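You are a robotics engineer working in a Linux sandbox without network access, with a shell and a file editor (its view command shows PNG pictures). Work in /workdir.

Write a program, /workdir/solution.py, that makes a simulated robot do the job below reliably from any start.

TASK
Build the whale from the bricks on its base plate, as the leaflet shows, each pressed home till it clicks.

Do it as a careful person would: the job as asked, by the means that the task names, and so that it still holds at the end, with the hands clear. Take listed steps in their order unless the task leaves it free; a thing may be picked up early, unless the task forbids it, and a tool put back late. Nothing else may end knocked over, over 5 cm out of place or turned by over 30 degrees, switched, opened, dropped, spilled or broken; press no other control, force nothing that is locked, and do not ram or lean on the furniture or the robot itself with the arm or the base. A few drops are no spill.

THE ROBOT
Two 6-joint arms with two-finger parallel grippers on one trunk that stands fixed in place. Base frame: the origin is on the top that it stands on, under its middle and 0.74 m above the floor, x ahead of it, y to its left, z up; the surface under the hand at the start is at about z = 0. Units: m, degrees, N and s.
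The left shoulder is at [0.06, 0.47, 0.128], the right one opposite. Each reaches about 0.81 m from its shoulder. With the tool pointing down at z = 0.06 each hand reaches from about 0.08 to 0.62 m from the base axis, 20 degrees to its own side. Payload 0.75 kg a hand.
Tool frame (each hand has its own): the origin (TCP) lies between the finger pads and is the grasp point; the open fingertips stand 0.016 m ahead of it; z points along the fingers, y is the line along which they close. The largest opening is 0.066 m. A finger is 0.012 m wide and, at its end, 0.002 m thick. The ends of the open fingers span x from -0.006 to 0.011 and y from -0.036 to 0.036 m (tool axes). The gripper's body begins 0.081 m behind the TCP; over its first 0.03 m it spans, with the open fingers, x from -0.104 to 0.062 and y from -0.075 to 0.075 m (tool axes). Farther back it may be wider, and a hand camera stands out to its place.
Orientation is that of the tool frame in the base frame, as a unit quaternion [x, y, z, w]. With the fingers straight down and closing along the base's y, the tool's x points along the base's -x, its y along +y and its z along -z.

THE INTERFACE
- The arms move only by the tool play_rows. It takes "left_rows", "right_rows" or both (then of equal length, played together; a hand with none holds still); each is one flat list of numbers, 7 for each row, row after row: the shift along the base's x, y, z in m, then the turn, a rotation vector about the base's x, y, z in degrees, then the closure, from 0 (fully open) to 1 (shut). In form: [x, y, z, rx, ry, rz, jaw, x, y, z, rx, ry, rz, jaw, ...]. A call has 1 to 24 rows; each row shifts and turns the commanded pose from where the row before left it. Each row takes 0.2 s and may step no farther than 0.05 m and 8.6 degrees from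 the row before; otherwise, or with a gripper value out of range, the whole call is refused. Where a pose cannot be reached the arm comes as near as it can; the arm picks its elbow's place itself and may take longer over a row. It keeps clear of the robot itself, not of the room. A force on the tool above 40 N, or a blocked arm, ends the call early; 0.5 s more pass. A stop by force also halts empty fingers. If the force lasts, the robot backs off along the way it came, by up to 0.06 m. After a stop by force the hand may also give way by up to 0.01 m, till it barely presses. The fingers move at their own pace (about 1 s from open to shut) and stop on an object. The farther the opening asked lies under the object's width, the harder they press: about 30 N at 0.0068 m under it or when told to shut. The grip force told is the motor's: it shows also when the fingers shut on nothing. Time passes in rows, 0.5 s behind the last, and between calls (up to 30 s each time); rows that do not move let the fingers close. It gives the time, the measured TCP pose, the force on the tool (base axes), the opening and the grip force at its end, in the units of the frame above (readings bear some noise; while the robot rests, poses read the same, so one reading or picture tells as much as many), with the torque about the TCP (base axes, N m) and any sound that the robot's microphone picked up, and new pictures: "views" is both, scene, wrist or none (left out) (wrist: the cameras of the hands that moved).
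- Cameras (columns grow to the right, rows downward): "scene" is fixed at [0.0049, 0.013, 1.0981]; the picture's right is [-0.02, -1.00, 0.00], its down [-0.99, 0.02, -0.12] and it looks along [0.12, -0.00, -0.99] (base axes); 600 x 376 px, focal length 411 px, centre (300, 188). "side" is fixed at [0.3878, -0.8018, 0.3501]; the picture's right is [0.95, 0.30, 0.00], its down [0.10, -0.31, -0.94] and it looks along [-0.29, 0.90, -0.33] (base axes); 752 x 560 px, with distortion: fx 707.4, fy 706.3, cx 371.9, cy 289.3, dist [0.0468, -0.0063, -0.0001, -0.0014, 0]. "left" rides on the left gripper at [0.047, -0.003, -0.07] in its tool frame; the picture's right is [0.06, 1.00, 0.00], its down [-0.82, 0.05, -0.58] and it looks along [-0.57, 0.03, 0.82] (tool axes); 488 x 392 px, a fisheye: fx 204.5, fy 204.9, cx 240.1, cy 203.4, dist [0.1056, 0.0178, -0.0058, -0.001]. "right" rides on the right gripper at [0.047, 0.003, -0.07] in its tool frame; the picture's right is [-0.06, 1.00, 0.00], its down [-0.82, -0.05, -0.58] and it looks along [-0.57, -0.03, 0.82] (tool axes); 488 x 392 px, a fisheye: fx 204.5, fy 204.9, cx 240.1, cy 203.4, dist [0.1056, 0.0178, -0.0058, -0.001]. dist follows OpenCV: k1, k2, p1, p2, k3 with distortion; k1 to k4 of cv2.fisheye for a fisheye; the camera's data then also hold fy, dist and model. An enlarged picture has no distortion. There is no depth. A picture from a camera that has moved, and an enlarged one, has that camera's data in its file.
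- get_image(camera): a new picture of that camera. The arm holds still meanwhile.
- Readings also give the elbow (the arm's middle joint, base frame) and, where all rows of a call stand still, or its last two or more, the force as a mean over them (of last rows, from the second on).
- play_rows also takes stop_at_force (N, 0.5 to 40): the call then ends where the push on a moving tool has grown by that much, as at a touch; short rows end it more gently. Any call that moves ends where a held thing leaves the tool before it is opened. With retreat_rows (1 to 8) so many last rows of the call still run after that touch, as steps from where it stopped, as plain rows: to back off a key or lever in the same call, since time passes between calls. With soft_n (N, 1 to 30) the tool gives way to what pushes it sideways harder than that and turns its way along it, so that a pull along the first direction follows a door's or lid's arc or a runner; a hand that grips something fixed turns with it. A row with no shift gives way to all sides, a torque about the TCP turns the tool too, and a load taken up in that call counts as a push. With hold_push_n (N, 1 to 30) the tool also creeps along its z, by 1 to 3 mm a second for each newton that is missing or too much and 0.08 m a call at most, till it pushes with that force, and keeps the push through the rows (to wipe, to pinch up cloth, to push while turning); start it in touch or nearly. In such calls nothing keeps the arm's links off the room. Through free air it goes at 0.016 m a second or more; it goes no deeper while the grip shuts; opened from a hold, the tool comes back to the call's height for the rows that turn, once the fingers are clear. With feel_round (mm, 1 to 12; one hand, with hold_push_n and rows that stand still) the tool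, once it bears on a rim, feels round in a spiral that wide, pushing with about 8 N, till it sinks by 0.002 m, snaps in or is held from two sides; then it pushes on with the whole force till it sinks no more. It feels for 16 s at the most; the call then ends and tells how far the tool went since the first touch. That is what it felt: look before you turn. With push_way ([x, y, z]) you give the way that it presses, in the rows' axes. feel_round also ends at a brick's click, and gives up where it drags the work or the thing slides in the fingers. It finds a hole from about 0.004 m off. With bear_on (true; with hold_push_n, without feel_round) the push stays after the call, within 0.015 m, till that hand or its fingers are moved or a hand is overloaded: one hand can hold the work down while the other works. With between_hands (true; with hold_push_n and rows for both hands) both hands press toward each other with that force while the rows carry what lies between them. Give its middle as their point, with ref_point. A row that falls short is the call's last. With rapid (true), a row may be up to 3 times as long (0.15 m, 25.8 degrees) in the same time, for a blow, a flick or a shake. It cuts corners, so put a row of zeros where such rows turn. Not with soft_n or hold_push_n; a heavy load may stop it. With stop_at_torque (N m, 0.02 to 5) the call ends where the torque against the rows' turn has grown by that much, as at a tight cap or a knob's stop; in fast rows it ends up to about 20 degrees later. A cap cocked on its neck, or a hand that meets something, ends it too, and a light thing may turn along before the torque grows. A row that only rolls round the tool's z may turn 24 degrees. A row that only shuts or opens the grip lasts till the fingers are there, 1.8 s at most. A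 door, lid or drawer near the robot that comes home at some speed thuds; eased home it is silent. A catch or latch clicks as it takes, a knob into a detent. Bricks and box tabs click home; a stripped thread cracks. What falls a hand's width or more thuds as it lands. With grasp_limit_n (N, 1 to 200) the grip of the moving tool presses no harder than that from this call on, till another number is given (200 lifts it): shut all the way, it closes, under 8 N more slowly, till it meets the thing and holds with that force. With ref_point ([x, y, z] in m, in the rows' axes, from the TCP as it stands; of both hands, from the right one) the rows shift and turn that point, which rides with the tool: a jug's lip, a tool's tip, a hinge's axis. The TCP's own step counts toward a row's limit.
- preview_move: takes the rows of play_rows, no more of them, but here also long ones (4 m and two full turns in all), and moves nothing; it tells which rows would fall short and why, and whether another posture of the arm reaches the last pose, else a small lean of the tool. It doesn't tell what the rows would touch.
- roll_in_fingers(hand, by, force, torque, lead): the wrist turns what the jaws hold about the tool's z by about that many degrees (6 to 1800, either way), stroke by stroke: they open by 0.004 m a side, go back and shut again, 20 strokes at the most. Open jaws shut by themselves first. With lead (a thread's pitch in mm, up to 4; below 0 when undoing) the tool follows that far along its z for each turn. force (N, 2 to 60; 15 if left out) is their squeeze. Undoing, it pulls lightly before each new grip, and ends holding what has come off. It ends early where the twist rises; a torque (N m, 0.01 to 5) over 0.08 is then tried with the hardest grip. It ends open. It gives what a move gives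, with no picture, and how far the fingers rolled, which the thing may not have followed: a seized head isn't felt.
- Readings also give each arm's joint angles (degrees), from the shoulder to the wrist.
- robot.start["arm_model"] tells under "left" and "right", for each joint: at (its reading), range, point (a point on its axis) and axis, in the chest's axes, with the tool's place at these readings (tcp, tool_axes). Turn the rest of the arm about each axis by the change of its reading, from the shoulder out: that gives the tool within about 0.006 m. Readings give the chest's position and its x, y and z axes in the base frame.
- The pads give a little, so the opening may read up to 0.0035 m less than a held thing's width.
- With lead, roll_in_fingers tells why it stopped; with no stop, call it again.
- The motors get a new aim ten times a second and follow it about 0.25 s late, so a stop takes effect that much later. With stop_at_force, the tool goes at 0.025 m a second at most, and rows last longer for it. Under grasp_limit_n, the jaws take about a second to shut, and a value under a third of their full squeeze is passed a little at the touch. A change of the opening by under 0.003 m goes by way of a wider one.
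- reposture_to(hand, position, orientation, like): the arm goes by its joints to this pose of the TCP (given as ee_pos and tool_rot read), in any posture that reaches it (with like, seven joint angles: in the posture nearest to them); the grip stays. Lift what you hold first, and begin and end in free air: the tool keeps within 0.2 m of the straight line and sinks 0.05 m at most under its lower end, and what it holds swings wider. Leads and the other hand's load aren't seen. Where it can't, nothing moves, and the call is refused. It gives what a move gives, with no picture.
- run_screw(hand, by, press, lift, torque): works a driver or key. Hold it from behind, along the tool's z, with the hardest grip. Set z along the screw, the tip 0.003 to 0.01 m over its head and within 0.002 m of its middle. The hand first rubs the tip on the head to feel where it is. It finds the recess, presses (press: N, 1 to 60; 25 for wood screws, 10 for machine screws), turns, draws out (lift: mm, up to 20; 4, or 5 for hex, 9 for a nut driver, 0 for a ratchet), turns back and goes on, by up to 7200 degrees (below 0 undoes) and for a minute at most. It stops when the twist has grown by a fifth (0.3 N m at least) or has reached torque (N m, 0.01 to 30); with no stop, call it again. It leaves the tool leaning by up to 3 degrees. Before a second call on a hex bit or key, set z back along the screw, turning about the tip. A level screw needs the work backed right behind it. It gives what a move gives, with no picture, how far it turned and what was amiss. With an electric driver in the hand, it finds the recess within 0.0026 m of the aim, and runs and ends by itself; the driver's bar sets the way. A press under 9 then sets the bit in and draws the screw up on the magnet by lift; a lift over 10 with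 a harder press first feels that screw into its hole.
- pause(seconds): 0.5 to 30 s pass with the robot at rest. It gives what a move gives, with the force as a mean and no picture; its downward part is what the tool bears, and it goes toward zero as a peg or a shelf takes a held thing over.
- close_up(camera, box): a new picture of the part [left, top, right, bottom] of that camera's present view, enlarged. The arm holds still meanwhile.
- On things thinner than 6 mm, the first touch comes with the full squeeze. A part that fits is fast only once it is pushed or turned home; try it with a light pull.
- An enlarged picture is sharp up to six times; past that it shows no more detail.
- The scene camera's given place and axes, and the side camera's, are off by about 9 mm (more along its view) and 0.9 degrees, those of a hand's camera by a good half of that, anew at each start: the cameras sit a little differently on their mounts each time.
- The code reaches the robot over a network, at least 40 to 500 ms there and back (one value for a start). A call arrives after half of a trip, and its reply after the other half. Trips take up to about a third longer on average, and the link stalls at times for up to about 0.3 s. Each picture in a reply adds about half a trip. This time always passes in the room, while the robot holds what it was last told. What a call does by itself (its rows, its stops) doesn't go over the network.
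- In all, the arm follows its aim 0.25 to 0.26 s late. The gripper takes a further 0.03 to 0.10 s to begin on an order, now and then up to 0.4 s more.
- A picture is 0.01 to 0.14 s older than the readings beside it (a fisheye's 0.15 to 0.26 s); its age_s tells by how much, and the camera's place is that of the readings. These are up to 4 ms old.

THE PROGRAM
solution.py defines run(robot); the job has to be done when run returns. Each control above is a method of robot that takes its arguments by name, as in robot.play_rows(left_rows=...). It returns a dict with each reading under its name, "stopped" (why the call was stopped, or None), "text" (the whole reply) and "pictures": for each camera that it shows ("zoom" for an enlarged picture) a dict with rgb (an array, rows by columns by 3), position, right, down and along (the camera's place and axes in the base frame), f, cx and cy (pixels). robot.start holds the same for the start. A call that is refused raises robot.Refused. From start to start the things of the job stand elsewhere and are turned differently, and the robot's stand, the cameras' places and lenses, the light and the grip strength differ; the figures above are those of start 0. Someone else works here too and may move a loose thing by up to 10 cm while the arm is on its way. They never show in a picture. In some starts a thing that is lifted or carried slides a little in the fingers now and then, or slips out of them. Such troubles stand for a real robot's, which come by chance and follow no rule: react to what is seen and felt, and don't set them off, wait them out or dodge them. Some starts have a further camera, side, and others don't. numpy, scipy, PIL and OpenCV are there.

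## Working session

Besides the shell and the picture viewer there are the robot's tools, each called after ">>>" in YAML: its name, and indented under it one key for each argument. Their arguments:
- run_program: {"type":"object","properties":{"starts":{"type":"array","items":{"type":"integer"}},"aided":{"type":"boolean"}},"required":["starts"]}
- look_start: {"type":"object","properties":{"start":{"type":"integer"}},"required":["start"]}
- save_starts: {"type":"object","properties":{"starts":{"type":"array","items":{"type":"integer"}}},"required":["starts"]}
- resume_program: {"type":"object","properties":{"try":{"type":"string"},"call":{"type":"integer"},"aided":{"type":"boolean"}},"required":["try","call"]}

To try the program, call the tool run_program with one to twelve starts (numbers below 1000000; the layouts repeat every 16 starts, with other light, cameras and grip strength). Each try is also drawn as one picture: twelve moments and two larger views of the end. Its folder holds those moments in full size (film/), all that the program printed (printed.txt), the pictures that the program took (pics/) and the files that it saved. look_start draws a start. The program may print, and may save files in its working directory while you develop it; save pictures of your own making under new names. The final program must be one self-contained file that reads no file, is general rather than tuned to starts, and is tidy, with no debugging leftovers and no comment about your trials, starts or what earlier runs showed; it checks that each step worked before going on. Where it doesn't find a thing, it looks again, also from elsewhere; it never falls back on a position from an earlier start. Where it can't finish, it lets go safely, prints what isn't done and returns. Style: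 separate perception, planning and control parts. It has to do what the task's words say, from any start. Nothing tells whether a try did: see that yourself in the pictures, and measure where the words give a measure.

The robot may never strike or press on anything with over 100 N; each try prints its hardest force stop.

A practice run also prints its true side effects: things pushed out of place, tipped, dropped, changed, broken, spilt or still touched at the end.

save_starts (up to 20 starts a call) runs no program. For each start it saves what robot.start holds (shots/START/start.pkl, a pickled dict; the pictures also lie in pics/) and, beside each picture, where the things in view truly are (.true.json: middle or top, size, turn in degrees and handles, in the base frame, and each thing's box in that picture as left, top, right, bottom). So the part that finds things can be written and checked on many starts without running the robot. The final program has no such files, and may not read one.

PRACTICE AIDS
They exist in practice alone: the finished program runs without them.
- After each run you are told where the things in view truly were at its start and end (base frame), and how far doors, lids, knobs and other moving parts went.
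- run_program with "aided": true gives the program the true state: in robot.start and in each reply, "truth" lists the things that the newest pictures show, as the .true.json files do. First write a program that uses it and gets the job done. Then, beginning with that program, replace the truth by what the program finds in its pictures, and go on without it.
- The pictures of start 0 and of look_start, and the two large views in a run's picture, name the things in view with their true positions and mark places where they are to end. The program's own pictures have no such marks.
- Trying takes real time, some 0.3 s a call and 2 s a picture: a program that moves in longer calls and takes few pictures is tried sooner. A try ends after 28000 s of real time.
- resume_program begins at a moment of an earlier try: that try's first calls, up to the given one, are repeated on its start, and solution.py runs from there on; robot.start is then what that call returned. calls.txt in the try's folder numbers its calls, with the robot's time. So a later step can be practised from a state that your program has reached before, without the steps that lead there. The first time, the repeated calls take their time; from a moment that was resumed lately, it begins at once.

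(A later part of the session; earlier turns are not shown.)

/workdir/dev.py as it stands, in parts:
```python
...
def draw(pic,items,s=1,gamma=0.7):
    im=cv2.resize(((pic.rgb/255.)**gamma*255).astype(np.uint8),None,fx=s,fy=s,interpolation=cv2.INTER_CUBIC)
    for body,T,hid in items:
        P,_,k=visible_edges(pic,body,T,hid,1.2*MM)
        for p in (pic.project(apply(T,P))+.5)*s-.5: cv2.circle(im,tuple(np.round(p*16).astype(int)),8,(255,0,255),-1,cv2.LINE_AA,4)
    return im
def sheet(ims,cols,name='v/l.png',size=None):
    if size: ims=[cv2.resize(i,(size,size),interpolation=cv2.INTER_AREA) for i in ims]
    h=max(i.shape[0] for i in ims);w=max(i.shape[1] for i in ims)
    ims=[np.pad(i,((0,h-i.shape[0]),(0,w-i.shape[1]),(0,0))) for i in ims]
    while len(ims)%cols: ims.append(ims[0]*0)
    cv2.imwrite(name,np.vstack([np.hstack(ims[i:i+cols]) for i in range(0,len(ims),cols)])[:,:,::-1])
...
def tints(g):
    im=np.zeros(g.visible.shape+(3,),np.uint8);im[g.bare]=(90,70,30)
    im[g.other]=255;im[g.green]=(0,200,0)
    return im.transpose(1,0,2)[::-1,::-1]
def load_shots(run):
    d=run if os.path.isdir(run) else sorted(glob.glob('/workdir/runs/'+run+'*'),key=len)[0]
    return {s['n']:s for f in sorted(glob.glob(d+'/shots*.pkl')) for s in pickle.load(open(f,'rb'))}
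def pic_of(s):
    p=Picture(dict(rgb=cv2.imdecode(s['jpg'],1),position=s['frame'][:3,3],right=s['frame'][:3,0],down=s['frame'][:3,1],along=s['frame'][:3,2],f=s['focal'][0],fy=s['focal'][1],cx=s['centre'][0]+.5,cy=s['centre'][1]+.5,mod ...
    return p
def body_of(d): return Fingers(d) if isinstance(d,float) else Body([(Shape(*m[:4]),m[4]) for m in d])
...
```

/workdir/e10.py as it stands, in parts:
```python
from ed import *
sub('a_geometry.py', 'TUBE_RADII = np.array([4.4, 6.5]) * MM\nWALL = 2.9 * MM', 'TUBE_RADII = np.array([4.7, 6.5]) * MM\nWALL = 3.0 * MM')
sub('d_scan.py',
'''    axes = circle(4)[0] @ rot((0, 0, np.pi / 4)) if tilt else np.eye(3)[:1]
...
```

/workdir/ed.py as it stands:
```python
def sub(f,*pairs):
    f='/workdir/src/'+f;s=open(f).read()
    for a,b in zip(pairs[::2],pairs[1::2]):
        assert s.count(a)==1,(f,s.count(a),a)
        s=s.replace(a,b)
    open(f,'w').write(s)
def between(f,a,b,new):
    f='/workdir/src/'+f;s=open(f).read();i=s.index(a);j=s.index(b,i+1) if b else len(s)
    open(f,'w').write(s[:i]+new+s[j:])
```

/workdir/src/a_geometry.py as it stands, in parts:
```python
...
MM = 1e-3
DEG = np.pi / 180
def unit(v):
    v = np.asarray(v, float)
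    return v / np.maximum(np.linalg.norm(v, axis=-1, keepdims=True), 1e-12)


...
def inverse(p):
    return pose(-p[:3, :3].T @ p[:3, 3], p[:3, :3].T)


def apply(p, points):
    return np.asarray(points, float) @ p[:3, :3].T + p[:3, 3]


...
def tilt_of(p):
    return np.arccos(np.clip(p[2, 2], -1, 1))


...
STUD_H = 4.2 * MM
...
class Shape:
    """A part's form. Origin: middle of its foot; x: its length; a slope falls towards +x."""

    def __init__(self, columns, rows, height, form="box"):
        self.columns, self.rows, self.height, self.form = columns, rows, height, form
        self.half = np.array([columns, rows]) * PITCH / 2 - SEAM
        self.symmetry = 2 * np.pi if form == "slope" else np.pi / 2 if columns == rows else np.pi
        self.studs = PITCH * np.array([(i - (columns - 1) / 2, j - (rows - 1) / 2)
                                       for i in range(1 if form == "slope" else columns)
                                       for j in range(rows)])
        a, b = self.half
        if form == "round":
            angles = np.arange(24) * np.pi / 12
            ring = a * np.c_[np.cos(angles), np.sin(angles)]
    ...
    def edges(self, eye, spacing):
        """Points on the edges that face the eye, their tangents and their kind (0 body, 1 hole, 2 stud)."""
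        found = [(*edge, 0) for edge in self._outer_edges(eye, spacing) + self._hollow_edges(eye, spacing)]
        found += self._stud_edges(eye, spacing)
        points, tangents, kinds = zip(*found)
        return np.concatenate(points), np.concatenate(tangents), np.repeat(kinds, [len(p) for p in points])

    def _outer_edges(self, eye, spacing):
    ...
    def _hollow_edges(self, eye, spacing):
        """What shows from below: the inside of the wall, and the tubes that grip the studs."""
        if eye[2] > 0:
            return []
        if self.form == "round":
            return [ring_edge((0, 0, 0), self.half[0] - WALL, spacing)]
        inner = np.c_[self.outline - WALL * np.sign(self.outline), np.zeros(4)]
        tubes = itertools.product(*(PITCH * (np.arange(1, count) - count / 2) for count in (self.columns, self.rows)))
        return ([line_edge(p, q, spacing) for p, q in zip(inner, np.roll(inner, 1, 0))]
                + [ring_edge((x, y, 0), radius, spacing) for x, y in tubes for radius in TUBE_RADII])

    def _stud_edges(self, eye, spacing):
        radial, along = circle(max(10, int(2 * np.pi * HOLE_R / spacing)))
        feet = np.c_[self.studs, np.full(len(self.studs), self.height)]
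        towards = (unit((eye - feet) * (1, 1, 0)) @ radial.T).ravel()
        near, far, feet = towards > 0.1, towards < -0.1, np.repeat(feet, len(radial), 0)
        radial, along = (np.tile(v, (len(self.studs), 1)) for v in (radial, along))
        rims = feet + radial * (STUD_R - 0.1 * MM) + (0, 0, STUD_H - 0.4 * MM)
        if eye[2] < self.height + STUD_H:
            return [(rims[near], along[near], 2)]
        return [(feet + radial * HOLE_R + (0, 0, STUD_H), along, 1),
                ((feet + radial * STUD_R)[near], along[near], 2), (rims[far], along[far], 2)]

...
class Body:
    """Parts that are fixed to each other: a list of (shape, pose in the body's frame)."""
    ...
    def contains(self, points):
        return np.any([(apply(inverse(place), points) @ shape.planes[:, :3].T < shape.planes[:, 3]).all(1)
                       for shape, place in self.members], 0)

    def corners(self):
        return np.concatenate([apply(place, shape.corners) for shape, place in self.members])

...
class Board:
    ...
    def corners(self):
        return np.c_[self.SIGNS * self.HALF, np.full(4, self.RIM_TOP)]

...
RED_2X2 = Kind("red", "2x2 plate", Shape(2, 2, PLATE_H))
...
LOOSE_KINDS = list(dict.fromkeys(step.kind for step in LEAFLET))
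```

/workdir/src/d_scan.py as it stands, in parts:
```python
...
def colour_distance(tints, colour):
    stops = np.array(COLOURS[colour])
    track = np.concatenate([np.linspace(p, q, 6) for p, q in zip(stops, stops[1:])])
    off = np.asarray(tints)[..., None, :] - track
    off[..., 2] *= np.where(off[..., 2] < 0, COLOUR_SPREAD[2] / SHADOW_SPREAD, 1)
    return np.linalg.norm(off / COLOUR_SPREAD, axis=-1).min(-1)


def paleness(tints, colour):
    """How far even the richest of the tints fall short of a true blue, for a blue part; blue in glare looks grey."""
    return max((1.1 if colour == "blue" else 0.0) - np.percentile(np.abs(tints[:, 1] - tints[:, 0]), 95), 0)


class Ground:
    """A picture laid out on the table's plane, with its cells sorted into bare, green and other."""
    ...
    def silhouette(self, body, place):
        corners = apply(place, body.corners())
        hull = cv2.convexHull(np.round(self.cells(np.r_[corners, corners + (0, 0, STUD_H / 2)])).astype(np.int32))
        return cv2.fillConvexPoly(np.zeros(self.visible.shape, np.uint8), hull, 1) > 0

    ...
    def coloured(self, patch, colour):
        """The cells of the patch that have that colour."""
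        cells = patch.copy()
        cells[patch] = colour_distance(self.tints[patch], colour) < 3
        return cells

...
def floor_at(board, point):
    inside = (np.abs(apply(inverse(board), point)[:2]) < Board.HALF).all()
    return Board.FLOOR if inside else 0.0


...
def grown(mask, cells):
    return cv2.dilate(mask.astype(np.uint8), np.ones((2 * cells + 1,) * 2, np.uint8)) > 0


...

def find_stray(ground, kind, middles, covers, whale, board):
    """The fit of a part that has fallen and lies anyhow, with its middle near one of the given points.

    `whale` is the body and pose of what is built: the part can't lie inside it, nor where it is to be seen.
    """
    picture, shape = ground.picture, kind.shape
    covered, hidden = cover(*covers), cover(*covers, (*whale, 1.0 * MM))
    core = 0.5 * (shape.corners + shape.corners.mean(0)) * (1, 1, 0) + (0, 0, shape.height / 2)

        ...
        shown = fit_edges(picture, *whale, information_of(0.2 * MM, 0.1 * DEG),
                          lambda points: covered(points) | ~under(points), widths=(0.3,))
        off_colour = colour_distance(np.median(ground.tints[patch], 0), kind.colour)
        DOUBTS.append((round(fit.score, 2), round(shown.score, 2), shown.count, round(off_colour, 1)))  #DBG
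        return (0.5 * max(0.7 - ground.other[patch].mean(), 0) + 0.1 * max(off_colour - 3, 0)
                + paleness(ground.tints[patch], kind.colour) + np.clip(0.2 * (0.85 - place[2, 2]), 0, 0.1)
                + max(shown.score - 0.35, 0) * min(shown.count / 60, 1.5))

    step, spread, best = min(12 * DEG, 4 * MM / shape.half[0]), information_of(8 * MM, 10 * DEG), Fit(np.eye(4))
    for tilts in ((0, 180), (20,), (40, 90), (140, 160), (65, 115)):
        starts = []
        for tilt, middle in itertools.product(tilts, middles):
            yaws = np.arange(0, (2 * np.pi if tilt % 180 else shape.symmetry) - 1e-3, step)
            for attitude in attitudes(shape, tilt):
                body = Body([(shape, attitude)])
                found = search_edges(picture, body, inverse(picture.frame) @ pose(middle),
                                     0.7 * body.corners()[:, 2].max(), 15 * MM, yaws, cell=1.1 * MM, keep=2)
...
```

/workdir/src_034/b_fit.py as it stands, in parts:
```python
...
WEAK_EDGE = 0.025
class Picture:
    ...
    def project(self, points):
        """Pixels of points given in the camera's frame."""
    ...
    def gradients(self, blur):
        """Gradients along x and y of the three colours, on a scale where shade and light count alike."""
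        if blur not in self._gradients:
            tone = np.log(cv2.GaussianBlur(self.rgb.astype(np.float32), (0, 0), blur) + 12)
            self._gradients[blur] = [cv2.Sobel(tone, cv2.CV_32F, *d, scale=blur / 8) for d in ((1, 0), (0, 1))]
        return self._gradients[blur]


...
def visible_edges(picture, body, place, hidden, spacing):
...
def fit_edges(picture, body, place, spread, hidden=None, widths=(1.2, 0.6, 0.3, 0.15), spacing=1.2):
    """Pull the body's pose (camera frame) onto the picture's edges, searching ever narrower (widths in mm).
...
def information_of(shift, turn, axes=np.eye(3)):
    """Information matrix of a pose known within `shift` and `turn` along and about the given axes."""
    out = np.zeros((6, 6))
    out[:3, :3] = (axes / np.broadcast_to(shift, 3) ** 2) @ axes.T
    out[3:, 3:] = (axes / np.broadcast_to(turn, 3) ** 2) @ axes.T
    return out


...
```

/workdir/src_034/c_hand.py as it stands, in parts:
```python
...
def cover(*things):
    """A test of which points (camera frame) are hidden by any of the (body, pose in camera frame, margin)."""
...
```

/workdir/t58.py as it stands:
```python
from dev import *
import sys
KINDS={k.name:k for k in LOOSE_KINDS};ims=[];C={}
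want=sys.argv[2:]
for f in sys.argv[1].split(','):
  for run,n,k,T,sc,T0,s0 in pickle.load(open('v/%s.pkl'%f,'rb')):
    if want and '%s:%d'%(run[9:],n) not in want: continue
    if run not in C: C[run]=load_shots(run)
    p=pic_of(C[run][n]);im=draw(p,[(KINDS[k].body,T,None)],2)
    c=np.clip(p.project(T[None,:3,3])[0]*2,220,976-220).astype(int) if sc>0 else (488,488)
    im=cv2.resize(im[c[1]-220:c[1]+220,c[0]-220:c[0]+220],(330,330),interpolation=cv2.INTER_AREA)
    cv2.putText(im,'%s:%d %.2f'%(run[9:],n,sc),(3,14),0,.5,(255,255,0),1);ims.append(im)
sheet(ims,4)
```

```bash
cd /workdir && export OMP_NUM_THREADS=1; (python3 t60.py c & python3 t60.py d; wait); cat > t61.py <<'EOF'
from dev import *
import sys
KINDS={k.name:k for k in LOOSE_KINDS}
O=pickle.load(open('v/c2.pkl','rb'))+pickle.load(open('v/d2.pkl','rb'))
def line(f): return '%.2f-%.2f t%3.0f low%4.0f sp%.2f %.2f k%.2f %.2f %.2f v%.2f n%d o%.1f%s'%(f['sc'],f['d'],f['tilt'],f['low'],f['spill'],f['spill2'],*f['ks'],f['vis'],f['count'],f['off'],' B'*int(f['onbase']))
for o in O:
    sh=KINDS[o['kind']].shape;P=o['shot']['frame']@o['old'];c=apply(P,(0,0,sh.height/2))
    o['true']=[f for f in o['F'] if o['took']>.5 and np.linalg.norm(f['c']-c)<.007 and f['place'][:3,2]@P[:3,2]>.97]
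    o['id']='%s:%d'%(o['run'][9:],o['n'])
if __name__=='__main__':
  for o in O:
    if o['F'] and o['true']: print('T',o['id'],o['kind'][:12],line(max(o['true'],key=lambda f:f['sc']-f['d'])))
  for o in O:
    if o['F'] and not o['true']:
        f=max(o['F'],key=lambda f:f['sc']-f['d'])
        if f['sc']-f['d']>.5: print('?',o['id'],o['kind'][:12],line(f))
EOF
python3 t61.py
```

```text
T 10:19 blue sloped  0.60-0.00 t  1 low   9 sp0.00 0.00 k0.60 0.89 0.29 v0.95 n268 o0.5 B
T 10:38 blue sloped  0.52-0.00 t  6 low  13 sp0.00 0.00 k0.56 0.51 0.26 v1.00 n230 o0.2 B
T 10:51 blue 2x2 bri 0.68-0.00 t  0 low   6 sp0.00 0.14 k0.69 0.91 0.40 v1.00 n321 o0.6
T 10:55 blue 2x2 bri 0.68-0.00 t  0 low   6 sp0.00 0.01 k0.69 0.71 0.61 v1.00 n278 o0.7
T 10:68 red 2x2 plat 0.61-0.00 t 22 low  -1 sp0.00 0.00 k0.68 0.57 0.37 v0.69 n198 o0.9
T 10:71 red 2x2 plat 0.63-0.00 t 20 low  -2 sp0.00 0.00 k0.69 0.74 0.37 v0.89 n247 o1.7
T 10:74 red 2x2 plat 0.57-0.00 t 21 low  -1 sp0.00 0.00 k0.56 0.85 0.32 v0.95 n275 o1.9
T 14:40 grey 2x6 pla 0.56-0.00 t  0 low  29 sp0.16 0.16 k0.50 0.80 0.41 v0.88 n539 o0.6 B
T 14:85 blue 2x4 bri 0.65-0.00 t 13 low   0 sp0.00 0.00 k0.73 0.88 0.31 v1.00 n389 o1.0
T 14:102 blue sloped  0.65-0.00 t 13 low  -1 sp0.00 0.00 k0.67 0.80 0.32 v0.95 n268 o0.2
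T 16:29 white 2x3 br 0.66-0.00 t  0 low  10 sp0.07 0.07 k0.67 0.90 0.41 v0.94 n392 o0.9 B
T 2:35 grey 2x6 pla 0.54-0.00 t 15 low  10 sp0.21 0.21 k0.57 0.71 0.33 v0.91 n498 o0.4 B
T 22:29 red 2x2 plat 0.46-0.00 t 13 low   4 sp0.00 0.00 k0.60 0.35 0.30 v0.88 n224 o0.6 B
T 22:32 red 2x2 plat 0.47-0.00 t 13 low   4 sp0.00 0.03 k0.63 0.38 0.28 v0.84 n215 o0.4 B
T 22:35 red 2x2 plat 0.45-0.00 t 12 low   4 sp0.00 0.00 k0.61 0.34 0.27 v0.88 n225 o0.7 B
T 22:38 red 2x2 plat 0.54-0.00 t  1 low  10 sp0.00 0.02 k0.53 0.66 0.40 v0.87 n250 o0.5 B
T 22:51 light blue r 0.60-0.00 t 12 low   8 sp0.00 0.00 k0.63 0.70 0.42 v1.00 n246 o0.8 B
T 22:64 blue sloped  0.60-0.00 t 19 low  -1 sp0.04 0.29 k0.58 0.84 0.46 v1.00 n283 o0.9
T 22:89 blue 2x2 bri 0.57-0.00 t 89 low   0 sp0.00 0.16 k0.57 0.00 0.59 v1.00 n356 o0.5
T 22:93 blue 2x2 bri 0.64-0.00 t  1 low  -2 sp0.00 0.00 k0.69 0.78 0.27 v1.00 n320 o0.4
T 22:109 blue 2x4 bri 0.57-0.00 t 20 low  -1 sp0.00 0.00 k0.66 0.57 0.40 v1.00 n452 o0.7
T 13:11 blue sloped  0.68-0.00 t  0 low  -3 sp0.00 0.00 k0.73 0.41 0.51 v0.95 n232 o1.0
T 13:15 blue sloped  0.72-0.00 t 90 low  -1 sp0.00 0.02 k0.74 0.00 0.31 v1.00 n368 o0.6
T 13:31 white round  0.64-0.00 t  1 low  11 sp0.04 0.04 k0.68 0.85 0.36 v1.00 n224 o0.2 B
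T 13:44 blue 2x2 bri 0.57-0.00 t  1 low  10 sp0.00 0.00 k0.57 0.70 0.45 v1.00 n278 o0.9 B
T 13:53 red 2x2 plat 0.46-0.00 t 17 low   1 sp0.00 0.00 k0.49 0.44 0.41 v0.76 n160 o0.5 B
T 13:58 red 2x2 plat 0.67-0.00 t 17 low  -0 sp0.00 0.00 k0.65 0.92 0.46 v0.98 n251 o1.0
T 92:39 blue sloped  0.56-0.00 t 23 low   0 sp0.00 0.00 k0.56 0.79 0.35 v1.00 n252 o1.3
T 4:23 white 2x3 br 0.78-0.00 t  0 low  30 sp0.06 0.07 k0.79 0.89 0.65 v1.00 n284 o0.9 B
T 4:37 grey 2x6 pla 0.57-0.00 t  1 low  29 sp0.00 0.00 k0.54 0.82 0.35 v1.00 n590 o0.5 B
T 5:11 white round  0.67-0.00 t  1 low  13 sp0.00 0.00 k0.78 0.70 0.44 v1.00 n218 o1.1 B
T 5:36 red 2x2 plat 0.60-0.00 t  2 low  -1 sp0.00 0.07 k0.65 0.45 0.64 v0.87 n249 o0.7
T 5:48 blue sloped  0.64-0.00 t  0 low  -2 sp0.00 0.00 k0.70 0.51 0.28 v1.00 n266 o0.3
T 5:64 blue 2x2 bri 0.64-0.00 t 23 low  -1 sp0.00 0.00 k0.67 0.81 0.36 v0.96 n308 o0.5
T 91:40 light blue r 0.75-0.00 t 16 low  -0 sp0.00 0.00 k0.73 0.96 0.57 v1.00 n240 o0.3
T 91:44 light blue r 0.70-0.00 t 12 low   1 sp0.00 0.00 k0.70 0.94 0.46 v1.00 n241 o1.2
T 91:59 red 2x2 plat 0.45-0.00 t  0 low   5 sp0.00 0.00 k0.69 0.11 0.23 v1.00 n256 o1.1
T 91:64 red 2x2 plat 0.40-0.00 t  5 low   3 sp0.00 0.01 k0.62 0.07 0.09 v1.00 n287 o0.9
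? 1:73 red 2x2 plat 0.62-0.00 t 67 low   2 sp0.26 0.31 k0.76 0.00 0.06 v1.00 n131 o1.2
? 1:83 red 2x2 plat 0.58-0.00 t 48 low  -8 sp0.26 0.60 k0.46 0.87 0.49 v0.64 n147 o1.0
? 1:89 red 2x2 plat 0.69-0.02 t 68 low   1 sp0.27 0.32 k0.76 0.00 0.05 v0.86 n261 o1.3
? 10:32 blue sloped  0.72-0.00 t111 low  -2 sp0.11 0.33 k0.74 0.00 0.04 v2.94 n265 o0.3 B
? 10:35 blue sloped  0.78-0.00 t110 low   1 sp0.07 0.24 k0.83 0.00 0.03 v0.80 n255 o0.1 B
? 10:67 red 2x2 plat 0.80-0.00 t 65 low   1 sp0.44 0.44 k0.85 0.00 0.21 v2.32 n341 o2.2
? 10:90 light blue r 0.57-0.02 t 70 low  -1 sp0.18 0.06 k0.63 0.00 0.11 v1.00 n247 o3.2
? 10:93 light blue r 0.65-0.00 t 62 low  -2 sp0.50 0.40 k0.70 0.00 0.09 v1.00 n238 o2.4
? 10:96 light blue r 0.51-0.00 t 43 low  -6 sp0.25 0.18 k0.36 0.68 0.55 v0.80 n179 o2.6
? 10:97 light blue r 0.76-0.00 t134 low  -0 sp0.15 0.12 k0.73 0.00 0.88 v0.80 n138 o2.2
? 14:82 blue 2x4 bri 0.51-0.00 t116 low -19 sp0.04 0.27 k0.62 0.00 0.20 v1.00 n224 o0.9
? 14:101 blue sloped  0.73-0.04 t 61 low  -7 sp0.00 0.38 k0.73 0.00 0.00 v0.58 n223 o0.5
? 16:102 blue sloped  0.62-0.00 t134 low   1 sp0.07 0.15 k0.63 0.00 0.34 v0.88 n310 o0.3
? 16:105 blue sloped  0.61-0.00 t139 low  -4 sp0.00 0.00 k0.61 0.00 0.80 v1.00 n348 o0.9
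? 16:140 grey 2x4 pla 0.70-0.00 t176 low  -1 sp0.00 0.00 k0.70 0.00 0.00 v0.95 n493 o0.6
? 16:143 grey 2x4 pla 0.72-0.00 t177 low  -1 sp0.00 0.00 k0.72 0.00 0.00 v0.99 n541 o0.7
? 3:11 white 2x4 br 0.77-0.00 t 55 low   1 sp0.00 0.02 k0.76 0.81 0.73 v1.00 n449 o0.8
? 3:13 white 2x4 br 0.83-0.00 t 72 low  -1 sp0.27 0.28 k0.89 0.00 0.20 v1.00 n606 o0.7
? 3:15 white 2x4 br 0.70-0.00 t 97 low -23 sp0.34 0.40 k0.72 0.00 0.35 v1.00 n628 o0.4
? 3:17 white 2x4 br 0.76-0.00 t 91 low  -5 sp0.23 0.23 k0.80 0.00 0.13 v1.00 n621 o0.4
? 3:19 white 2x4 br 0.69-0.00 t122 low  -1 sp0.29 0.30 k0.74 0.00 0.15 v1.00 n647 o0.4
? 3:21 white 2x4 br 0.78-0.00 t 69 low  -5 sp0.17 0.18 k0.82 0.00 0.19 v1.00 n627 o0.4
? 3:24 white 2x4 br 0.73-0.00 t116 low -19 sp0.50 0.50 k0.78 0.00 0.07 v1.00 n631 o0.9
? 13:70 light blue r 0.77-0.00 t180 low  -1 sp0.00 0.00 k0.78 0.00 0.26 v1.00 n212 o1.1
? 13:71 light blue r 0.77-0.00 t179 low  -1 sp0.00 0.00 k0.78 0.00 0.35 v1.00 n221 o1.1
? 13:74 light blue r 0.77-0.00 t179 low  -2 sp0.00 0.00 k0.78 0.00 0.51 v1.00 n223 o1.0
? 13:77 light blue r 0.77-0.00 t180 low   0 sp0.00 0.00 k0.79 0.00 0.24 v1.00 n221 o1.0
? 13:78 light blue r 0.82-0.00 t179 low  -2 sp0.00 0.00 k0.83 0.00 0.24 v1.00 n215 o1.3
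? 13:79 light blue r 0.71-0.00 t 60 low   9 sp0.21 0.16 k0.75 0.00 0.24 v0.85 n210 o2.4
? 13:80 light blue r 0.68-0.00 t 88 low   4 sp0.33 0.29 k0.73 0.00 0.13 v1.82 n239 o2.2
? 13:83 light blue r 0.71-0.00 t137 low -11 sp0.14 0.13 k0.66 0.00 0.95 v0.99 n181 o2.2
? 13:101 blue sloped  0.85-0.00 t137 low -10 sp0.00 0.03 k0.85 0.00 0.85 v1.36 n122 o0.7
? 13:104 blue sloped  0.68-0.00 t 81 low  -5 sp0.34 0.40 k0.70 0.00 0.19 v1.34 n212 o0.6
? 13:107 blue sloped  0.53-0.00 t 85 low  -2 sp0.23 0.42 k0.56 0.00 0.28 v0.94 n85 o0.6
? 13:110 blue sloped  0.80-0.00 t115 low   0 sp0.47 0.64 k0.82 0.00 0.20 v2.88 n259 o0.6
? 92:52 blue sloped  0.58-0.00 t139 low  -1 sp0.00 0.00 k0.58 0.00 0.71 v1.00 n344 o1.5
? 92:55 blue sloped  0.64-0.00 t140 low  -2 sp0.00 0.00 k0.64 0.00 0.57 v1.00 n344 o1.8
? 92:58 blue sloped  0.74-0.00 t139 low  -1 sp0.00 0.00 k0.74 0.00 0.00 v1.00 n304 o1.1
? 92:61 blue sloped  0.64-0.00 t139 low  -2 sp0.00 0.00 k0.64 0.00 0.00 v1.00 n338 o1.7
? 92:64 blue sloped  0.68-0.00 t140 low  -2 sp0.00 0.00 k0.68 0.00 0.00 v1.00 n338 o1.3
? 92:77 light blue r 0.68-0.00 t 81 low -16 sp0.24 0.23 k0.76 0.00 0.06 v1.81 n246 o2.0
? 92:78 light blue r 0.61-0.00 t 60 low   2 sp0.45 0.32 k0.67 0.00 0.16 v0.95 n235 o2.0
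? 4:51 blue 2x4 pla 0.57-0.00 t121 low  16 sp0.00 0.32 k0.51 0.00 0.74 v0.81 n179 o1.0
? 4:54 blue 2x4 pla 0.60-0.00 t 43 low   0 sp0.07 0.17 k0.66 0.58 0.48 v1.00 n455 o1.1
? 4:56 blue 2x4 pla 0.53-0.00 t 87 low -27 sp0.35 0.70 k0.58 0.00 0.07 v1.00 n615 o1.3
? 4:58 blue 2x4 pla 0.55-0.00 t 67 low  -3 sp0.24 0.56 k0.66 0.00 0.21 v2.10 n248 o1.5
? 4:60 blue 2x4 pla 0.59-0.00 t115 low -22 sp0.48 0.55 k0.65 0.00 0.09 v0.91 n558 o1.5
? 4:62 blue 2x4 pla 0.71-0.00 t 63 low -24 sp0.38 0.78 k0.77 0.00 0.13 v4.73 n558 o0.4
? 4:65 blue 2x4 pla 0.51-0.00 t 43 low  -1 sp0.04 0.17 k0.57 0.49 0.42 v1.00 n436 o1.5
? 5:88 light blue r 0.63-0.00 t 93 low   3 sp0.01 0.01 k0.63 0.00 0.00 v0.68 n168 o2.2
? 5:93 light blue r 0.61-0.00 t115 low  -2 sp0.62 0.60 k0.69 0.00 0.01 v1.00 n247 o2.4
? 5:96 light blue r 0.64-0.00 t 40 low  -9 sp0.00 0.03 k0.64 0.00 0.00 v1.01 n191 o2.8
? 91:13 blue 2x2 bri 0.67-0.00 t  1 low  -2 sp0.00 0.00 k0.73 0.82 0.35 v1.00 n273 o0.6
? 91:39 light blue r 0.55-0.00 t148 low   8 sp0.00 0.00 k0.54 0.00 0.78 v0.72 n138 o1.3
? 91:63 red 2x2 plat 0.61-0.00 t178 low  -1 sp0.00 0.01 k0.61 0.00 0.00 v1.00 n313 o2.0
```

```bash
cd /workdir && cat > e11.py <<'EOF'
from ed import *
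sub('a_geometry.py','''        found = [(*edge, 0) for edge in self._outer_edges(eye, spacing) + self._hollow_edges(eye, spacing)]
        found += self._stud_edges(eye, spacing)
''','''        found = [(*edge, 0) for edge in self._outer_edges(eye, spacing)]
        found += [(*edge, 1) for edge in self._hollow_edges(eye, spacing)] + self._stud_edges(eye, spacing)
''',
'''        if eye[2] > 0:
            return []
''','''        if unit(eye)[2] > -self.GRAZING:
            return []
''',
'''        if eye[2] < self.height + STUD_H:
''','''        if unit(eye - (0, 0, self.height + STUD_H))[2] < self.GRAZING:
''',
'''a slope falls towards +x."""

''','''a slope falls towards +x."""

    GRAZING = np.sin(13 * DEG)

''')
between('d_scan.py','def find_stray(','    step, spread, best = ','''def colour_doubt(ground, colour, outline, left_out):
    """What speaks against a part with that outline: bare ground or a wrong colour in it, or its colour all round it."""
    inside = outline & ground.visible
    if not inside.any():
        return 1.0
    tint, ring = np.median(ground.tints[inside], 0), grown(outline, 4) & ~grown(outline, 2) & ground.visible
    beyond = (ground.tints[ring & ground.other & ~left_out] - tint) / (0.25, 0.25, 0.9)
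    spill = (np.linalg.norm(beyond, axis=1) < 1).sum() / max(ring.sum(), 1)
    return (0.5 * max(0.7 - ground.other[inside].mean(), 0) + 0.1 * max(colour_distance(tint, colour) - 2, 0)
            + paleness(ground.tints[inside], colour) + np.clip(spill - 0.05, 0, 0.2))


def find_stray(ground, kind, middles, covers, whale, board):
    """The fit of a part that has fallen and lies anyhow, with its middle near one of the given points.

    `whale` is the body and pose of what is built: the part can't lie inside it, nor where it is to be seen.
    """
    picture, shape = ground.picture, kind.shape
    covered, hidden = cover(*covers), cover(*covers, (*whale, 1.0 * MM))
    on_whale = ground.silhouette(whale[0], picture.frame @ whale[1])
    core = 0.5 * (shape.corners + shape.corners.mean(0)) * (1, 1, 0) + (0, 0, shape.height / 2)

    def doubts(fit):
        """What speaks against a fit: its colours, missing holes or studs, an odd lie, the whale showing through."""
        place = picture.frame @ fit.pose
        whole = len(visible_edges(picture, kind.body, fit.pose, None, 1.2 * MM)[0])
        framed = picture.contains(picture.project(apply(fit.pose, shape.corners))).mean() > 0.7
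        inside = whale[0].contains(apply(inverse(whale[1]) @ fit.pose, core)).any()
        if fit.count < max(0.55 * whole, 60) or not framed or inside:
            return 1.0
        sunk = floor_at(board, place[:3, 3]) - apply(place, shape.corners)[:, 2].min()
        under = cover((kind.body, fit.pose, -1.5 * MM))
        shown = fit_edges(picture, *whale, information_of(0.2 * MM, 0.1 * DEG),
                          lambda points: covered(points) | ~under(points), widths=(0.3,))
        return (colour_doubt(ground, kind.colour, ground.silhouette(kind.body, place), on_whale)
                + 0.8 * max(0.33 - (fit.kind_scores[1] or fit.kind_scores[2]), 0)
                + np.clip(0.2 * (0.85 - place[2, 2]), 0, 0.08) + max(sunk - 4 * MM, 0) / (40 * MM)
                + max(shown.score - 0.35, 0) * min(shown.count / 60, 1.5))

''')
EOF
python3 e11.py; cat > t62.py <<'EOF'
from t61 import *
OUT=[]
for o in O[int(sys.argv[2])::2]:
    if len(sys.argv)>3 and o['id'] not in sys.argv[3:]: continue
    p=pic_of(o['shot']);kind=KINDS[o['kind']]
    covers=[(body_of(b),T,m) for b,T,m in o['covers']];whale=(body_of(o['whale'][0]),o['whale'][1])
    f=find_stray(Ground(p,cover(*covers),[o['mid'][:2]-.16,o['mid'][:2]+.16]),kind,o['middles'],covers,whale,o['board'])
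    P=p.frame@f.pose;P0=p.frame@o['old'];c=(0,0,kind.shape.height/2);same=np.linalg.norm(apply(P,c)-apply(P0,c))<.007 and P[:3,2]@P0[:3,2]>.97
    print('T' if o['took']>.5 else '?','=' if same else '#',o['id'],o['kind'][:12],'old %.2f new %.2f t%.0f'%(o['oldscore'],f.score,tilt_of(P)/DEG),flush=True)
    OUT.append((o['run'],o['n'],kind.name,f.pose,f.score,0,0))
pickle.dump(OUT,open('v/%s.pkl'%sys.argv[1],'wb'))
EOF
export OMP_NUM_THREADS=1; (python3 t62.py a 0 > v/a.txt 2>&1 & python3 t62.py b 1 > v/b.txt 2>&1; wait); cat v/a.txt v/b.txt | awk '{new=$(NF-1); old=$(NF-3); if ($1=="T" && $2=="=" && new>0.42) n++; else if ($1=="?" && new<0.38) m++; else print} END {print n, m}' | sort
```

```text
35 41
? # 10:90 light blue r old 0.44 new 0.41 t63
? # 10:97 light blue r old 0.21 new 0.56 t134
? # 13:101 blue sloped  old 0.65 new 0.57 t6
? # 13:107 blue sloped  old 0.50 new 0.47 t88
? # 13:110 blue sloped  old 0.56 new 0.49 t115
? # 13:70 light blue r old 0.30 new 0.69 t180
? # 13:71 light blue r old 0.46 new 0.69 t179
? # 13:74 light blue r old 0.44 new 0.69 t179
? # 13:77 light blue r old 0.34 new 0.69 t180
? # 13:78 light blue r old 0.41 new 0.74 t179
? # 13:83 light blue r old 0.00 new 0.45 t138
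? # 16:105 blue sloped  old 0.48 new 0.53 t139
? # 16:140 grey 2x4 pla old 0.43 new 0.62 t177
? # 16:143 grey 2x4 pla old 0.44 new 0.63 t177
? # 1:83 red 2x2 plat old 0.54 new 0.44 t44
? # 3:13 white 2x4 br old 0.55 new 0.50 t3
? # 3:21 white 2x4 br old 0.53 new 0.47 t57
? # 4:51 blue 2x4 pla old 0.38 new 0.39 t30
? # 4:56 blue 2x4 pla old 0.57 new 0.45 t43
? # 5:92 light blue r old 0.00 new 0.39 t0
? # 5:94 light blue r old 0.36 new 0.50 t89
? # 91:13 blue 2x2 bri old 0.00 new 0.67 t1
? # 91:57 red 2x2 plat old 0.43 new 0.38 t166
? # 91:63 red 2x2 plat old 0.42 new 0.53 t178
? # 92:52 blue sloped  old 0.44 new 0.50 t139
? # 92:55 blue sloped  old 0.42 new 0.56 t140
? # 92:58 blue sloped  old 0.53 new 0.59 t93
? # 92:61 blue sloped  old 0.55 new 0.56 t139
? # 92:64 blue sloped  old 0.45 new 0.60 t140
? = 10:32 blue sloped  old 0.61 new 0.64 t68
? = 10:35 blue sloped  old 0.65 new 0.56 t70
? = 10:94 light blue r old 0.22 new 0.48 t64
? = 16:102 blue sloped  old 0.52 new 0.54 t48
? = 3:11 white 2x4 br old 0.71 new 0.71 t55
? = 3:15 white 2x4 br old 0.54 new 0.50 t56
? = 3:17 white 2x4 br old 0.59 new 0.59 t55
? = 3:19 white 2x4 br old 0.61 new 0.61 t56
? = 3:24 white 2x4 br old 0.65 new 0.65 t55
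? = 4:52 blue 2x4 pla old 0.43 new 0.40 t41
? = 4:54 blue 2x4 pla old 0.59 new 0.54 t43
? = 4:58 blue 2x4 pla old 0.55 new 0.48 t43
? = 4:60 blue 2x4 pla old 0.62 new 0.56 t42
? = 4:65 blue 2x4 pla old 0.49 new 0.49 t43
T # 10:38 blue sloped  old 0.57 new 0.61 t70
T # 91:59 red 2x2 plat old 0.49 new 0.67 t179
T # 91:64 red 2x2 plat old 0.43 new 0.54 t179
```

```bash
cd /workdir && python3 t58.py a,b 10:97 10:94 13:107 13:110 13:83 1:83 3:13 5:94 92:58 10:32 10:38 16:102; grep " 1:" v/a.txt v/b.txt
```

```text
v/a.txt:? # 1:70 red 2x2 plat old 0.52 new 0.29 t130
v/a.txt:? # 1:76 red 2x2 plat old 0.46 new 0.29 t166
v/a.txt:? # 1:82 red 2x2 plat old 0.32 new 0.31 t129
v/a.txt:? # 1:86 red 2x2 plat old 0.44 new 0.35 t132
v/b.txt:? # 1:73 red 2x2 plat old 0.53 new 0.29 t130
v/b.txt:? # 1:79 red 2x2 plat old 0.43 new 0.34 t113
v/b.txt:? # 1:83 red 2x2 plat old 0.54 new 0.44 t44
v/b.txt:? # 1:89 red 2x2 plat old 0.47 new 0.30 t166
```

View /workdir/v/l.png

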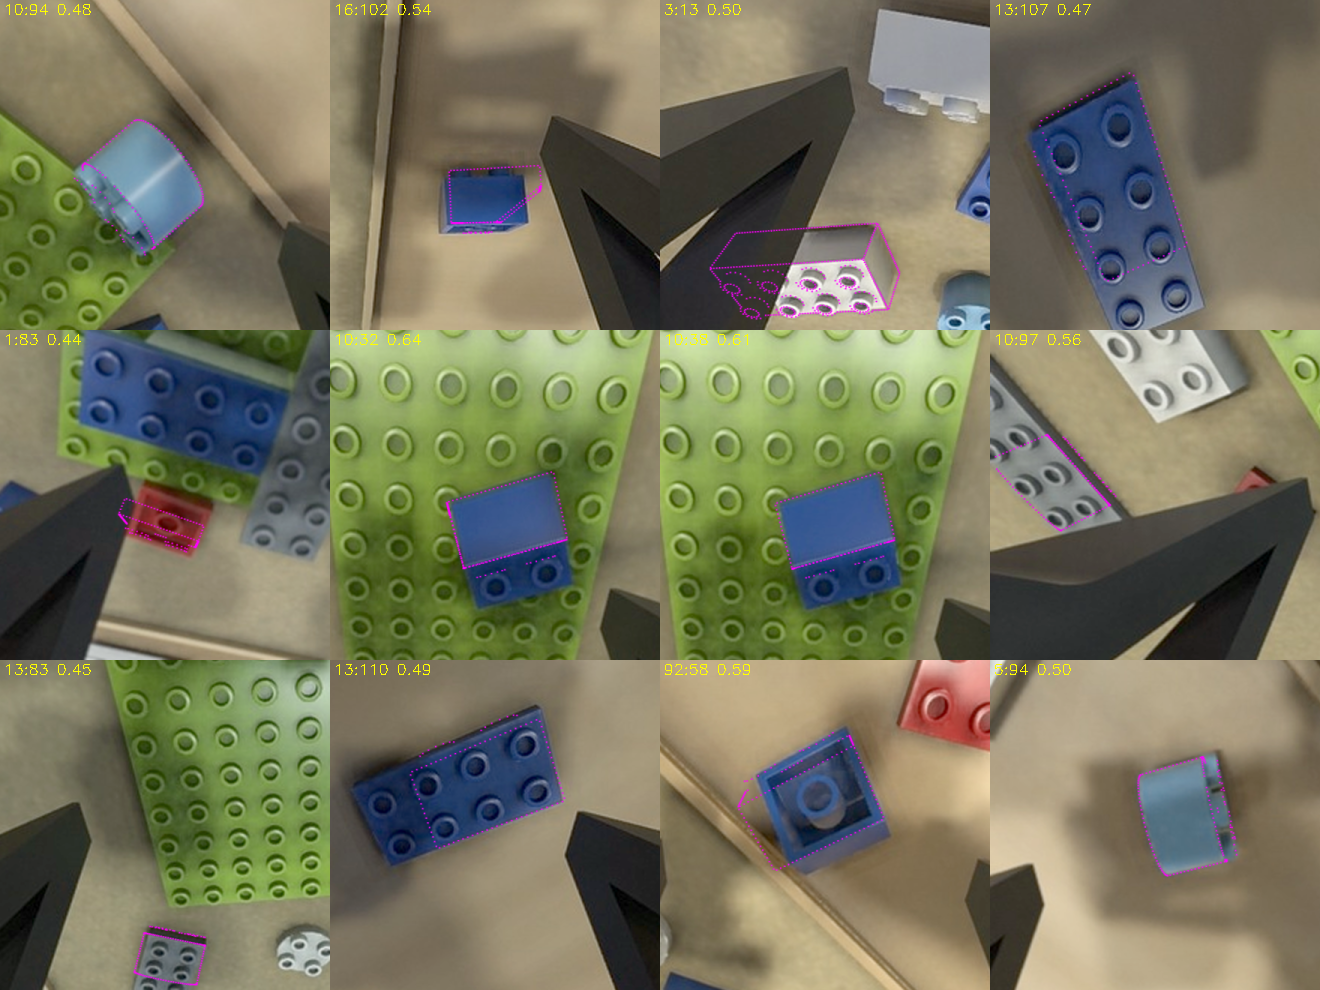

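```bash
cd /workdir && cat > t63.py <<'EOF'
from t61 import *
NEW={'%s:%d'%(r[0][9:],r[1]):r for f in 'ab' for r in pickle.load(open('v/%s.pkl'%f,'rb'))}
WRONG='10:90 10:97 13:101 13:107 13:110 13:83 1:83 3:13 92:58 10:32 10:35 10:38 16:102'.split()
def unexplained(picture,body,place,hidden):
    scale=picture.focal[0]/np.linalg.norm(place[:3,3])*MM
    gx,gy=picture.gradients(1.5);mag=np.sqrt((gx**2+gy**2).sum(2))
    px=np.round(picture.project(apply(place,visible_edges(picture,body,place,None,.4*MM)[0]))).astype(np.int32)
    m=np.ones(mag.shape,np.uint8);m[px[:,1],px[:,0]]=0;d=cv2.distanceTransform(m,cv2.DIST_L2,3)
    ins=cv2.fillConvexPoly(np.zeros(mag.shape,np.uint8),cv2.convexHull(px),1)>0
    far=ins&(d>max(1.2*scale,3))
    return [(mag[far]>k*WEAK_EDGE).mean() for k in (1,2,3)]
R=[]
for o in O:
    r=NEW[o['id']]
    if r[4]<.4: continue
    p=pic_of(o['shot']);kind=KINDS[o['kind']]
    covers=[(body_of(b),T,m) for b,T,m in o['covers']];whale=(body_of(o['whale'][0]),o['whale'][1])
    g=Ground(p,cover(*covers),[o['mid'][:2]-.16,o['mid'][:2]+.16]);out=g.silhouette(kind.body,p.frame@r[3]);ins=out&g.visible
    core=ins&~grown(~out,1)
    ring=grown(out,4)&~grown(out,2)&g.visible
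    lo=g.silhouette(Body(whale[0].members[1:]),p.frame@whale[1]) if len(whale[0].members)>1 else ~np.ones_like(out)
    tint=np.median(g.tints[ins],0);sp=(np.linalg.norm((g.tints[ring&g.other&~lo]-tint)/(.25,.25,.9),axis=1)<1).sum()/ring.sum()
    R.append((o['id'] in WRONG,o['id'],o['kind'][:10],r[4],tilt_of(p.frame@r[3])/DEG,1-g.other[core].mean(),sp,g.coloured(ring&g.other&~lo,kind.colour).sum()/ring.sum(),*unexplained(p,kind.body,r[3],None)))
for r in R:
    if r[0] or r[5]>.05 or r[7]>.1 or r[9]>.25: print('WRONG' if r[0] else 'ok   ',*r[1:3],np.array(r[3:]))
A=np.array([r[3:] for r in R if not r[0]]);print(np.percentile(A,[50,90,100],axis=0))
EOF
OMP_NUM_THREADS=1 python3 t63.py; python3 - <<'EOF'
from dev import *
N={'%s:%d'%(r[0][9:],r[1]):r for f in 'ab' for r in pickle.load(open('v/%s.pkl'%f,'rb'))}
S=load_shots('031_start1')
sheet([draw(pic_of(S[n]),[(RED_2X2.body,N['1:%d'%n][3],None)]) for n in (76,82,89)],3,size=440)
EOF
```

```text
WRONG 1:83 red 2x2 pl [ 0.44 43.97  0.04  0.2   0.35  1.    0.94  0.87]
ok    10:19 blue slope [0.56 0.8  0.   0.   0.   0.67 0.44 0.3 ]
WRONG 10:32 blue slope [ 0.64 68.41  0.    0.06  0.24  0.52  0.17  0.12]
WRONG 10:35 blue slope [ 0.56 69.59  0.    0.07  0.24  0.39  0.19  0.14]
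WRONG 10:38 blue slope [ 0.61 70.3   0.    0.11  0.24  0.36  0.18  0.14]
ok    10:51 blue 2x2 b [0.68 0.13 0.   0.   0.14 0.82 0.45 0.27]
ok    10:55 blue 2x2 b [0.68 0.49 0.   0.   0.01 0.91 0.62 0.5 ]
ok    10:68 red 2x2 pl [ 0.61 22.41  0.    0.    0.    0.88  0.64  0.52]
ok    10:71 red 2x2 pl [ 0.61 20.13  0.01  0.    0.    0.98  0.76  0.48]
ok    10:74 red 2x2 pl [ 0.55 20.47  0.    0.    0.    0.97  0.77  0.58]
WRONG 10:90 light blue [ 0.41 63.43  0.    0.    0.    0.79  0.46  0.32]
ok    10:94 light blue [ 0.48 64.    0.    0.    0.    0.81  0.47  0.28]
WRONG 10:97 light blue [  0.56 134.21   0.     0.15   0.12   0.91   0.77   0.65]
ok    14:40 grey 2x6 p [0.56 0.21 0.02 0.   0.   0.78 0.44 0.3 ]
ok    14:85 blue 2x4 b [ 0.64 13.12  0.    0.    0.    0.91  0.62  0.4 ]
ok    16:29 white 2x3  [0.66 0.24 0.13 0.   0.   0.9  0.61 0.37]
WRONG 16:102 blue slope [ 0.54 47.76  0.07  0.    0.16  0.94  0.76  0.36]
ok    16:105 blue slope [  0.53 139.37   0.01   0.     0.     0.77   0.36   0.18]
ok    16:140 grey 2x4 p [  0.62 176.68   0.01   0.     0.     0.92   0.69   0.42]
ok    16:143 grey 2x4 p [  0.63 177.32   0.01   0.     0.     0.91   0.68   0.43]
ok    2:35 grey 2x6 p [ 0.54 15.    0.07  0.03  0.03  0.73  0.46  0.33]
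ok    22:29 red 2x2 pl [ 0.46 12.64  0.07  0.    0.    0.96  0.8   0.66]
ok    22:32 red 2x2 pl [ 0.47 12.51  0.06  0.    0.03  0.95  0.78  0.62]
ok    22:35 red 2x2 pl [ 0.45 12.16  0.03  0.    0.    0.96  0.81  0.66]
ok    22:38 red 2x2 pl [0.54 0.8  0.07 0.   0.02 0.97 0.81 0.67]
ok    22:51 light blue [ 0.6  11.85  0.01  0.    0.    0.87  0.5   0.29]
ok    22:64 blue slope [ 0.59 19.06  0.    0.04  0.29  0.65  0.41  0.27]
ok    22:89 blue 2x2 b [ 0.49 89.45  0.    0.    0.16  0.37  0.2   0.16]
ok    22:93 blue 2x2 b [0.64 0.82 0.04 0.   0.   0.96 0.72 0.52]
ok    22:109 blue 2x4 b [ 0.56 20.46  0.    0.    0.    0.74  0.49  0.33]
ok    3:11 white 2x4  [ 0.71 54.98  0.    0.    0.02  0.64  0.37  0.22]
WRONG 3:13 white 2x4  [0.5  3.18 0.28 0.   0.   0.7  0.5  0.38]
ok    3:15 white 2x4  [ 0.5  55.91  0.01  0.1   0.11  0.42  0.29  0.21]
ok    3:19 white 2x4  [ 0.61 55.55  0.01  0.02  0.03  0.64  0.43  0.31]
ok    3:24 white 2x4  [ 0.65 54.93  0.03  0.01  0.02  0.68  0.37  0.21]
ok    13:11 blue slope [0.67 0.25 0.   0.   0.   1.   0.93 0.41]
ok    13:31 white roun [0.64 0.84 0.02 0.04 0.04 0.83 0.46 0.24]
ok    13:44 blue 2x2 b [0.57 1.42 0.08 0.   0.   0.87 0.5  0.31]
ok    13:53 red 2x2 pl [ 0.46 16.59  0.18  0.    0.    0.63  0.45  0.35]
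ok    13:58 red 2x2 pl [ 0.57 15.82  0.1   0.    0.    0.86  0.5   0.27]
ok    13:70 light blue [  0.69 179.86   0.     0.     0.     0.95   0.88   0.79]
ok    13:71 light blue [  0.69 178.79   0.     0.     0.     0.95   0.82   0.64]
ok    13:74 light blue [  0.69 179.27   0.     0.     0.     0.97   0.84   0.65]
ok    13:77 light blue [  0.69 179.6    0.     0.     0.     0.98   0.85   0.65]
ok    13:78 light blue [  0.74 179.24   0.     0.     0.     0.96   0.79   0.68]
WRONG 13:83 light blue [  0.45 137.65   0.04   0.04   0.04   0.98   0.93   0.84]
WRONG 13:101 blue slope [0.57 6.07 0.   0.   0.   0.98 0.88 0.78]
WRONG 13:107 blue slope [ 0.47 88.44  0.    0.02  0.27  0.88  0.68  0.59]
WRONG 13:110 blue slope [  0.49 115.15   0.     0.14   0.22   0.93   0.8    0.7 ]
ok    92:39 blue slope [ 0.56 22.9   0.    0.    0.    0.69  0.48  0.28]
ok    92:52 blue slope [  0.5  138.88   0.01   0.     0.     0.52   0.3    0.24]
ok    92:55 blue slope [  0.56 139.82   0.01   0.     0.     0.66   0.44   0.37]
WRONG 92:58 blue slope [ 0.59 93.45  0.13  0.    0.1   1.    0.95  0.87]
ok    92:61 blue slope [  0.56 139.32   0.01   0.     0.     0.93   0.74   0.65]
ok    92:64 blue slope [  0.6  139.58   0.     0.     0.     0.97   0.81   0.63]
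ok    4:23 white 2x3  [0.78 0.12 0.04 0.   0.01 0.72 0.45 0.28]
ok    4:37 grey 2x6 p [0.57 0.67 0.15 0.   0.   0.78 0.42 0.22]
ok    4:52 blue 2x4 p [ 0.4  40.92  0.    0.    0.03  0.96  0.77  0.59]
ok    4:54 blue 2x4 p [ 0.54 42.94  0.    0.07  0.17  0.97  0.83  0.63]
ok    4:56 blue 2x4 p [ 0.45 43.08  0.    0.06  0.15  0.96  0.8   0.62]
ok    4:58 blue 2x4 p [ 0.48 42.9   0.    0.09  0.17  0.93  0.73  0.57]
ok    4:60 blue 2x4 p [ 0.56 41.63  0.    0.05  0.15  0.92  0.64  0.37]
ok    4:65 blue 2x4 p [ 0.49 42.8   0.    0.04  0.17  1.    0.85  0.7 ]
ok    5:11 white roun [0.67 0.97 0.09 0.   0.   0.9  0.53 0.22]
ok    5:36 red 2x2 pl [0.59 2.39 0.02 0.   0.07 0.87 0.35 0.26]
ok    5:48 blue slope [0.64 0.44 0.   0.   0.   0.53 0.32 0.18]
ok    5:64 blue 2x2 b [ 0.64 22.99  0.    0.    0.    0.79  0.52  0.38]
ok    5:94 light blue [ 0.5  88.59  0.    0.    0.    0.56  0.35  0.2 ]
ok    91:13 blue 2x2 b [0.67 0.97 0.   0.   0.   0.84 0.53 0.37]
ok    91:40 light blue [ 0.75 15.95  0.    0.    0.    0.75  0.4   0.26]
ok    91:44 light blue [ 0.7  12.08  0.    0.    0.    0.8   0.46  0.28]
ok    91:59 red 2x2 pl [  0.67 179.03   0.01   0.     0.     1.     0.92   0.69]
ok    91:63 red 2x2 pl [  0.53 177.98   0.01   0.     0.01   1.     0.87   0.58]
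ok    91:64 red 2x2 pl [  0.54 179.34   0.     0.     0.01   0.95   0.68   0.53]
[[  0.59  22.9    0.     0.     0.     0.87   0.52   0.37]
 [  0.69 178.47   0.07   0.04   0.14   0.97   0.84   0.66]
 [  0.78 179.86   0.18   0.1    0.29   1.     0.93   0.79]]
```

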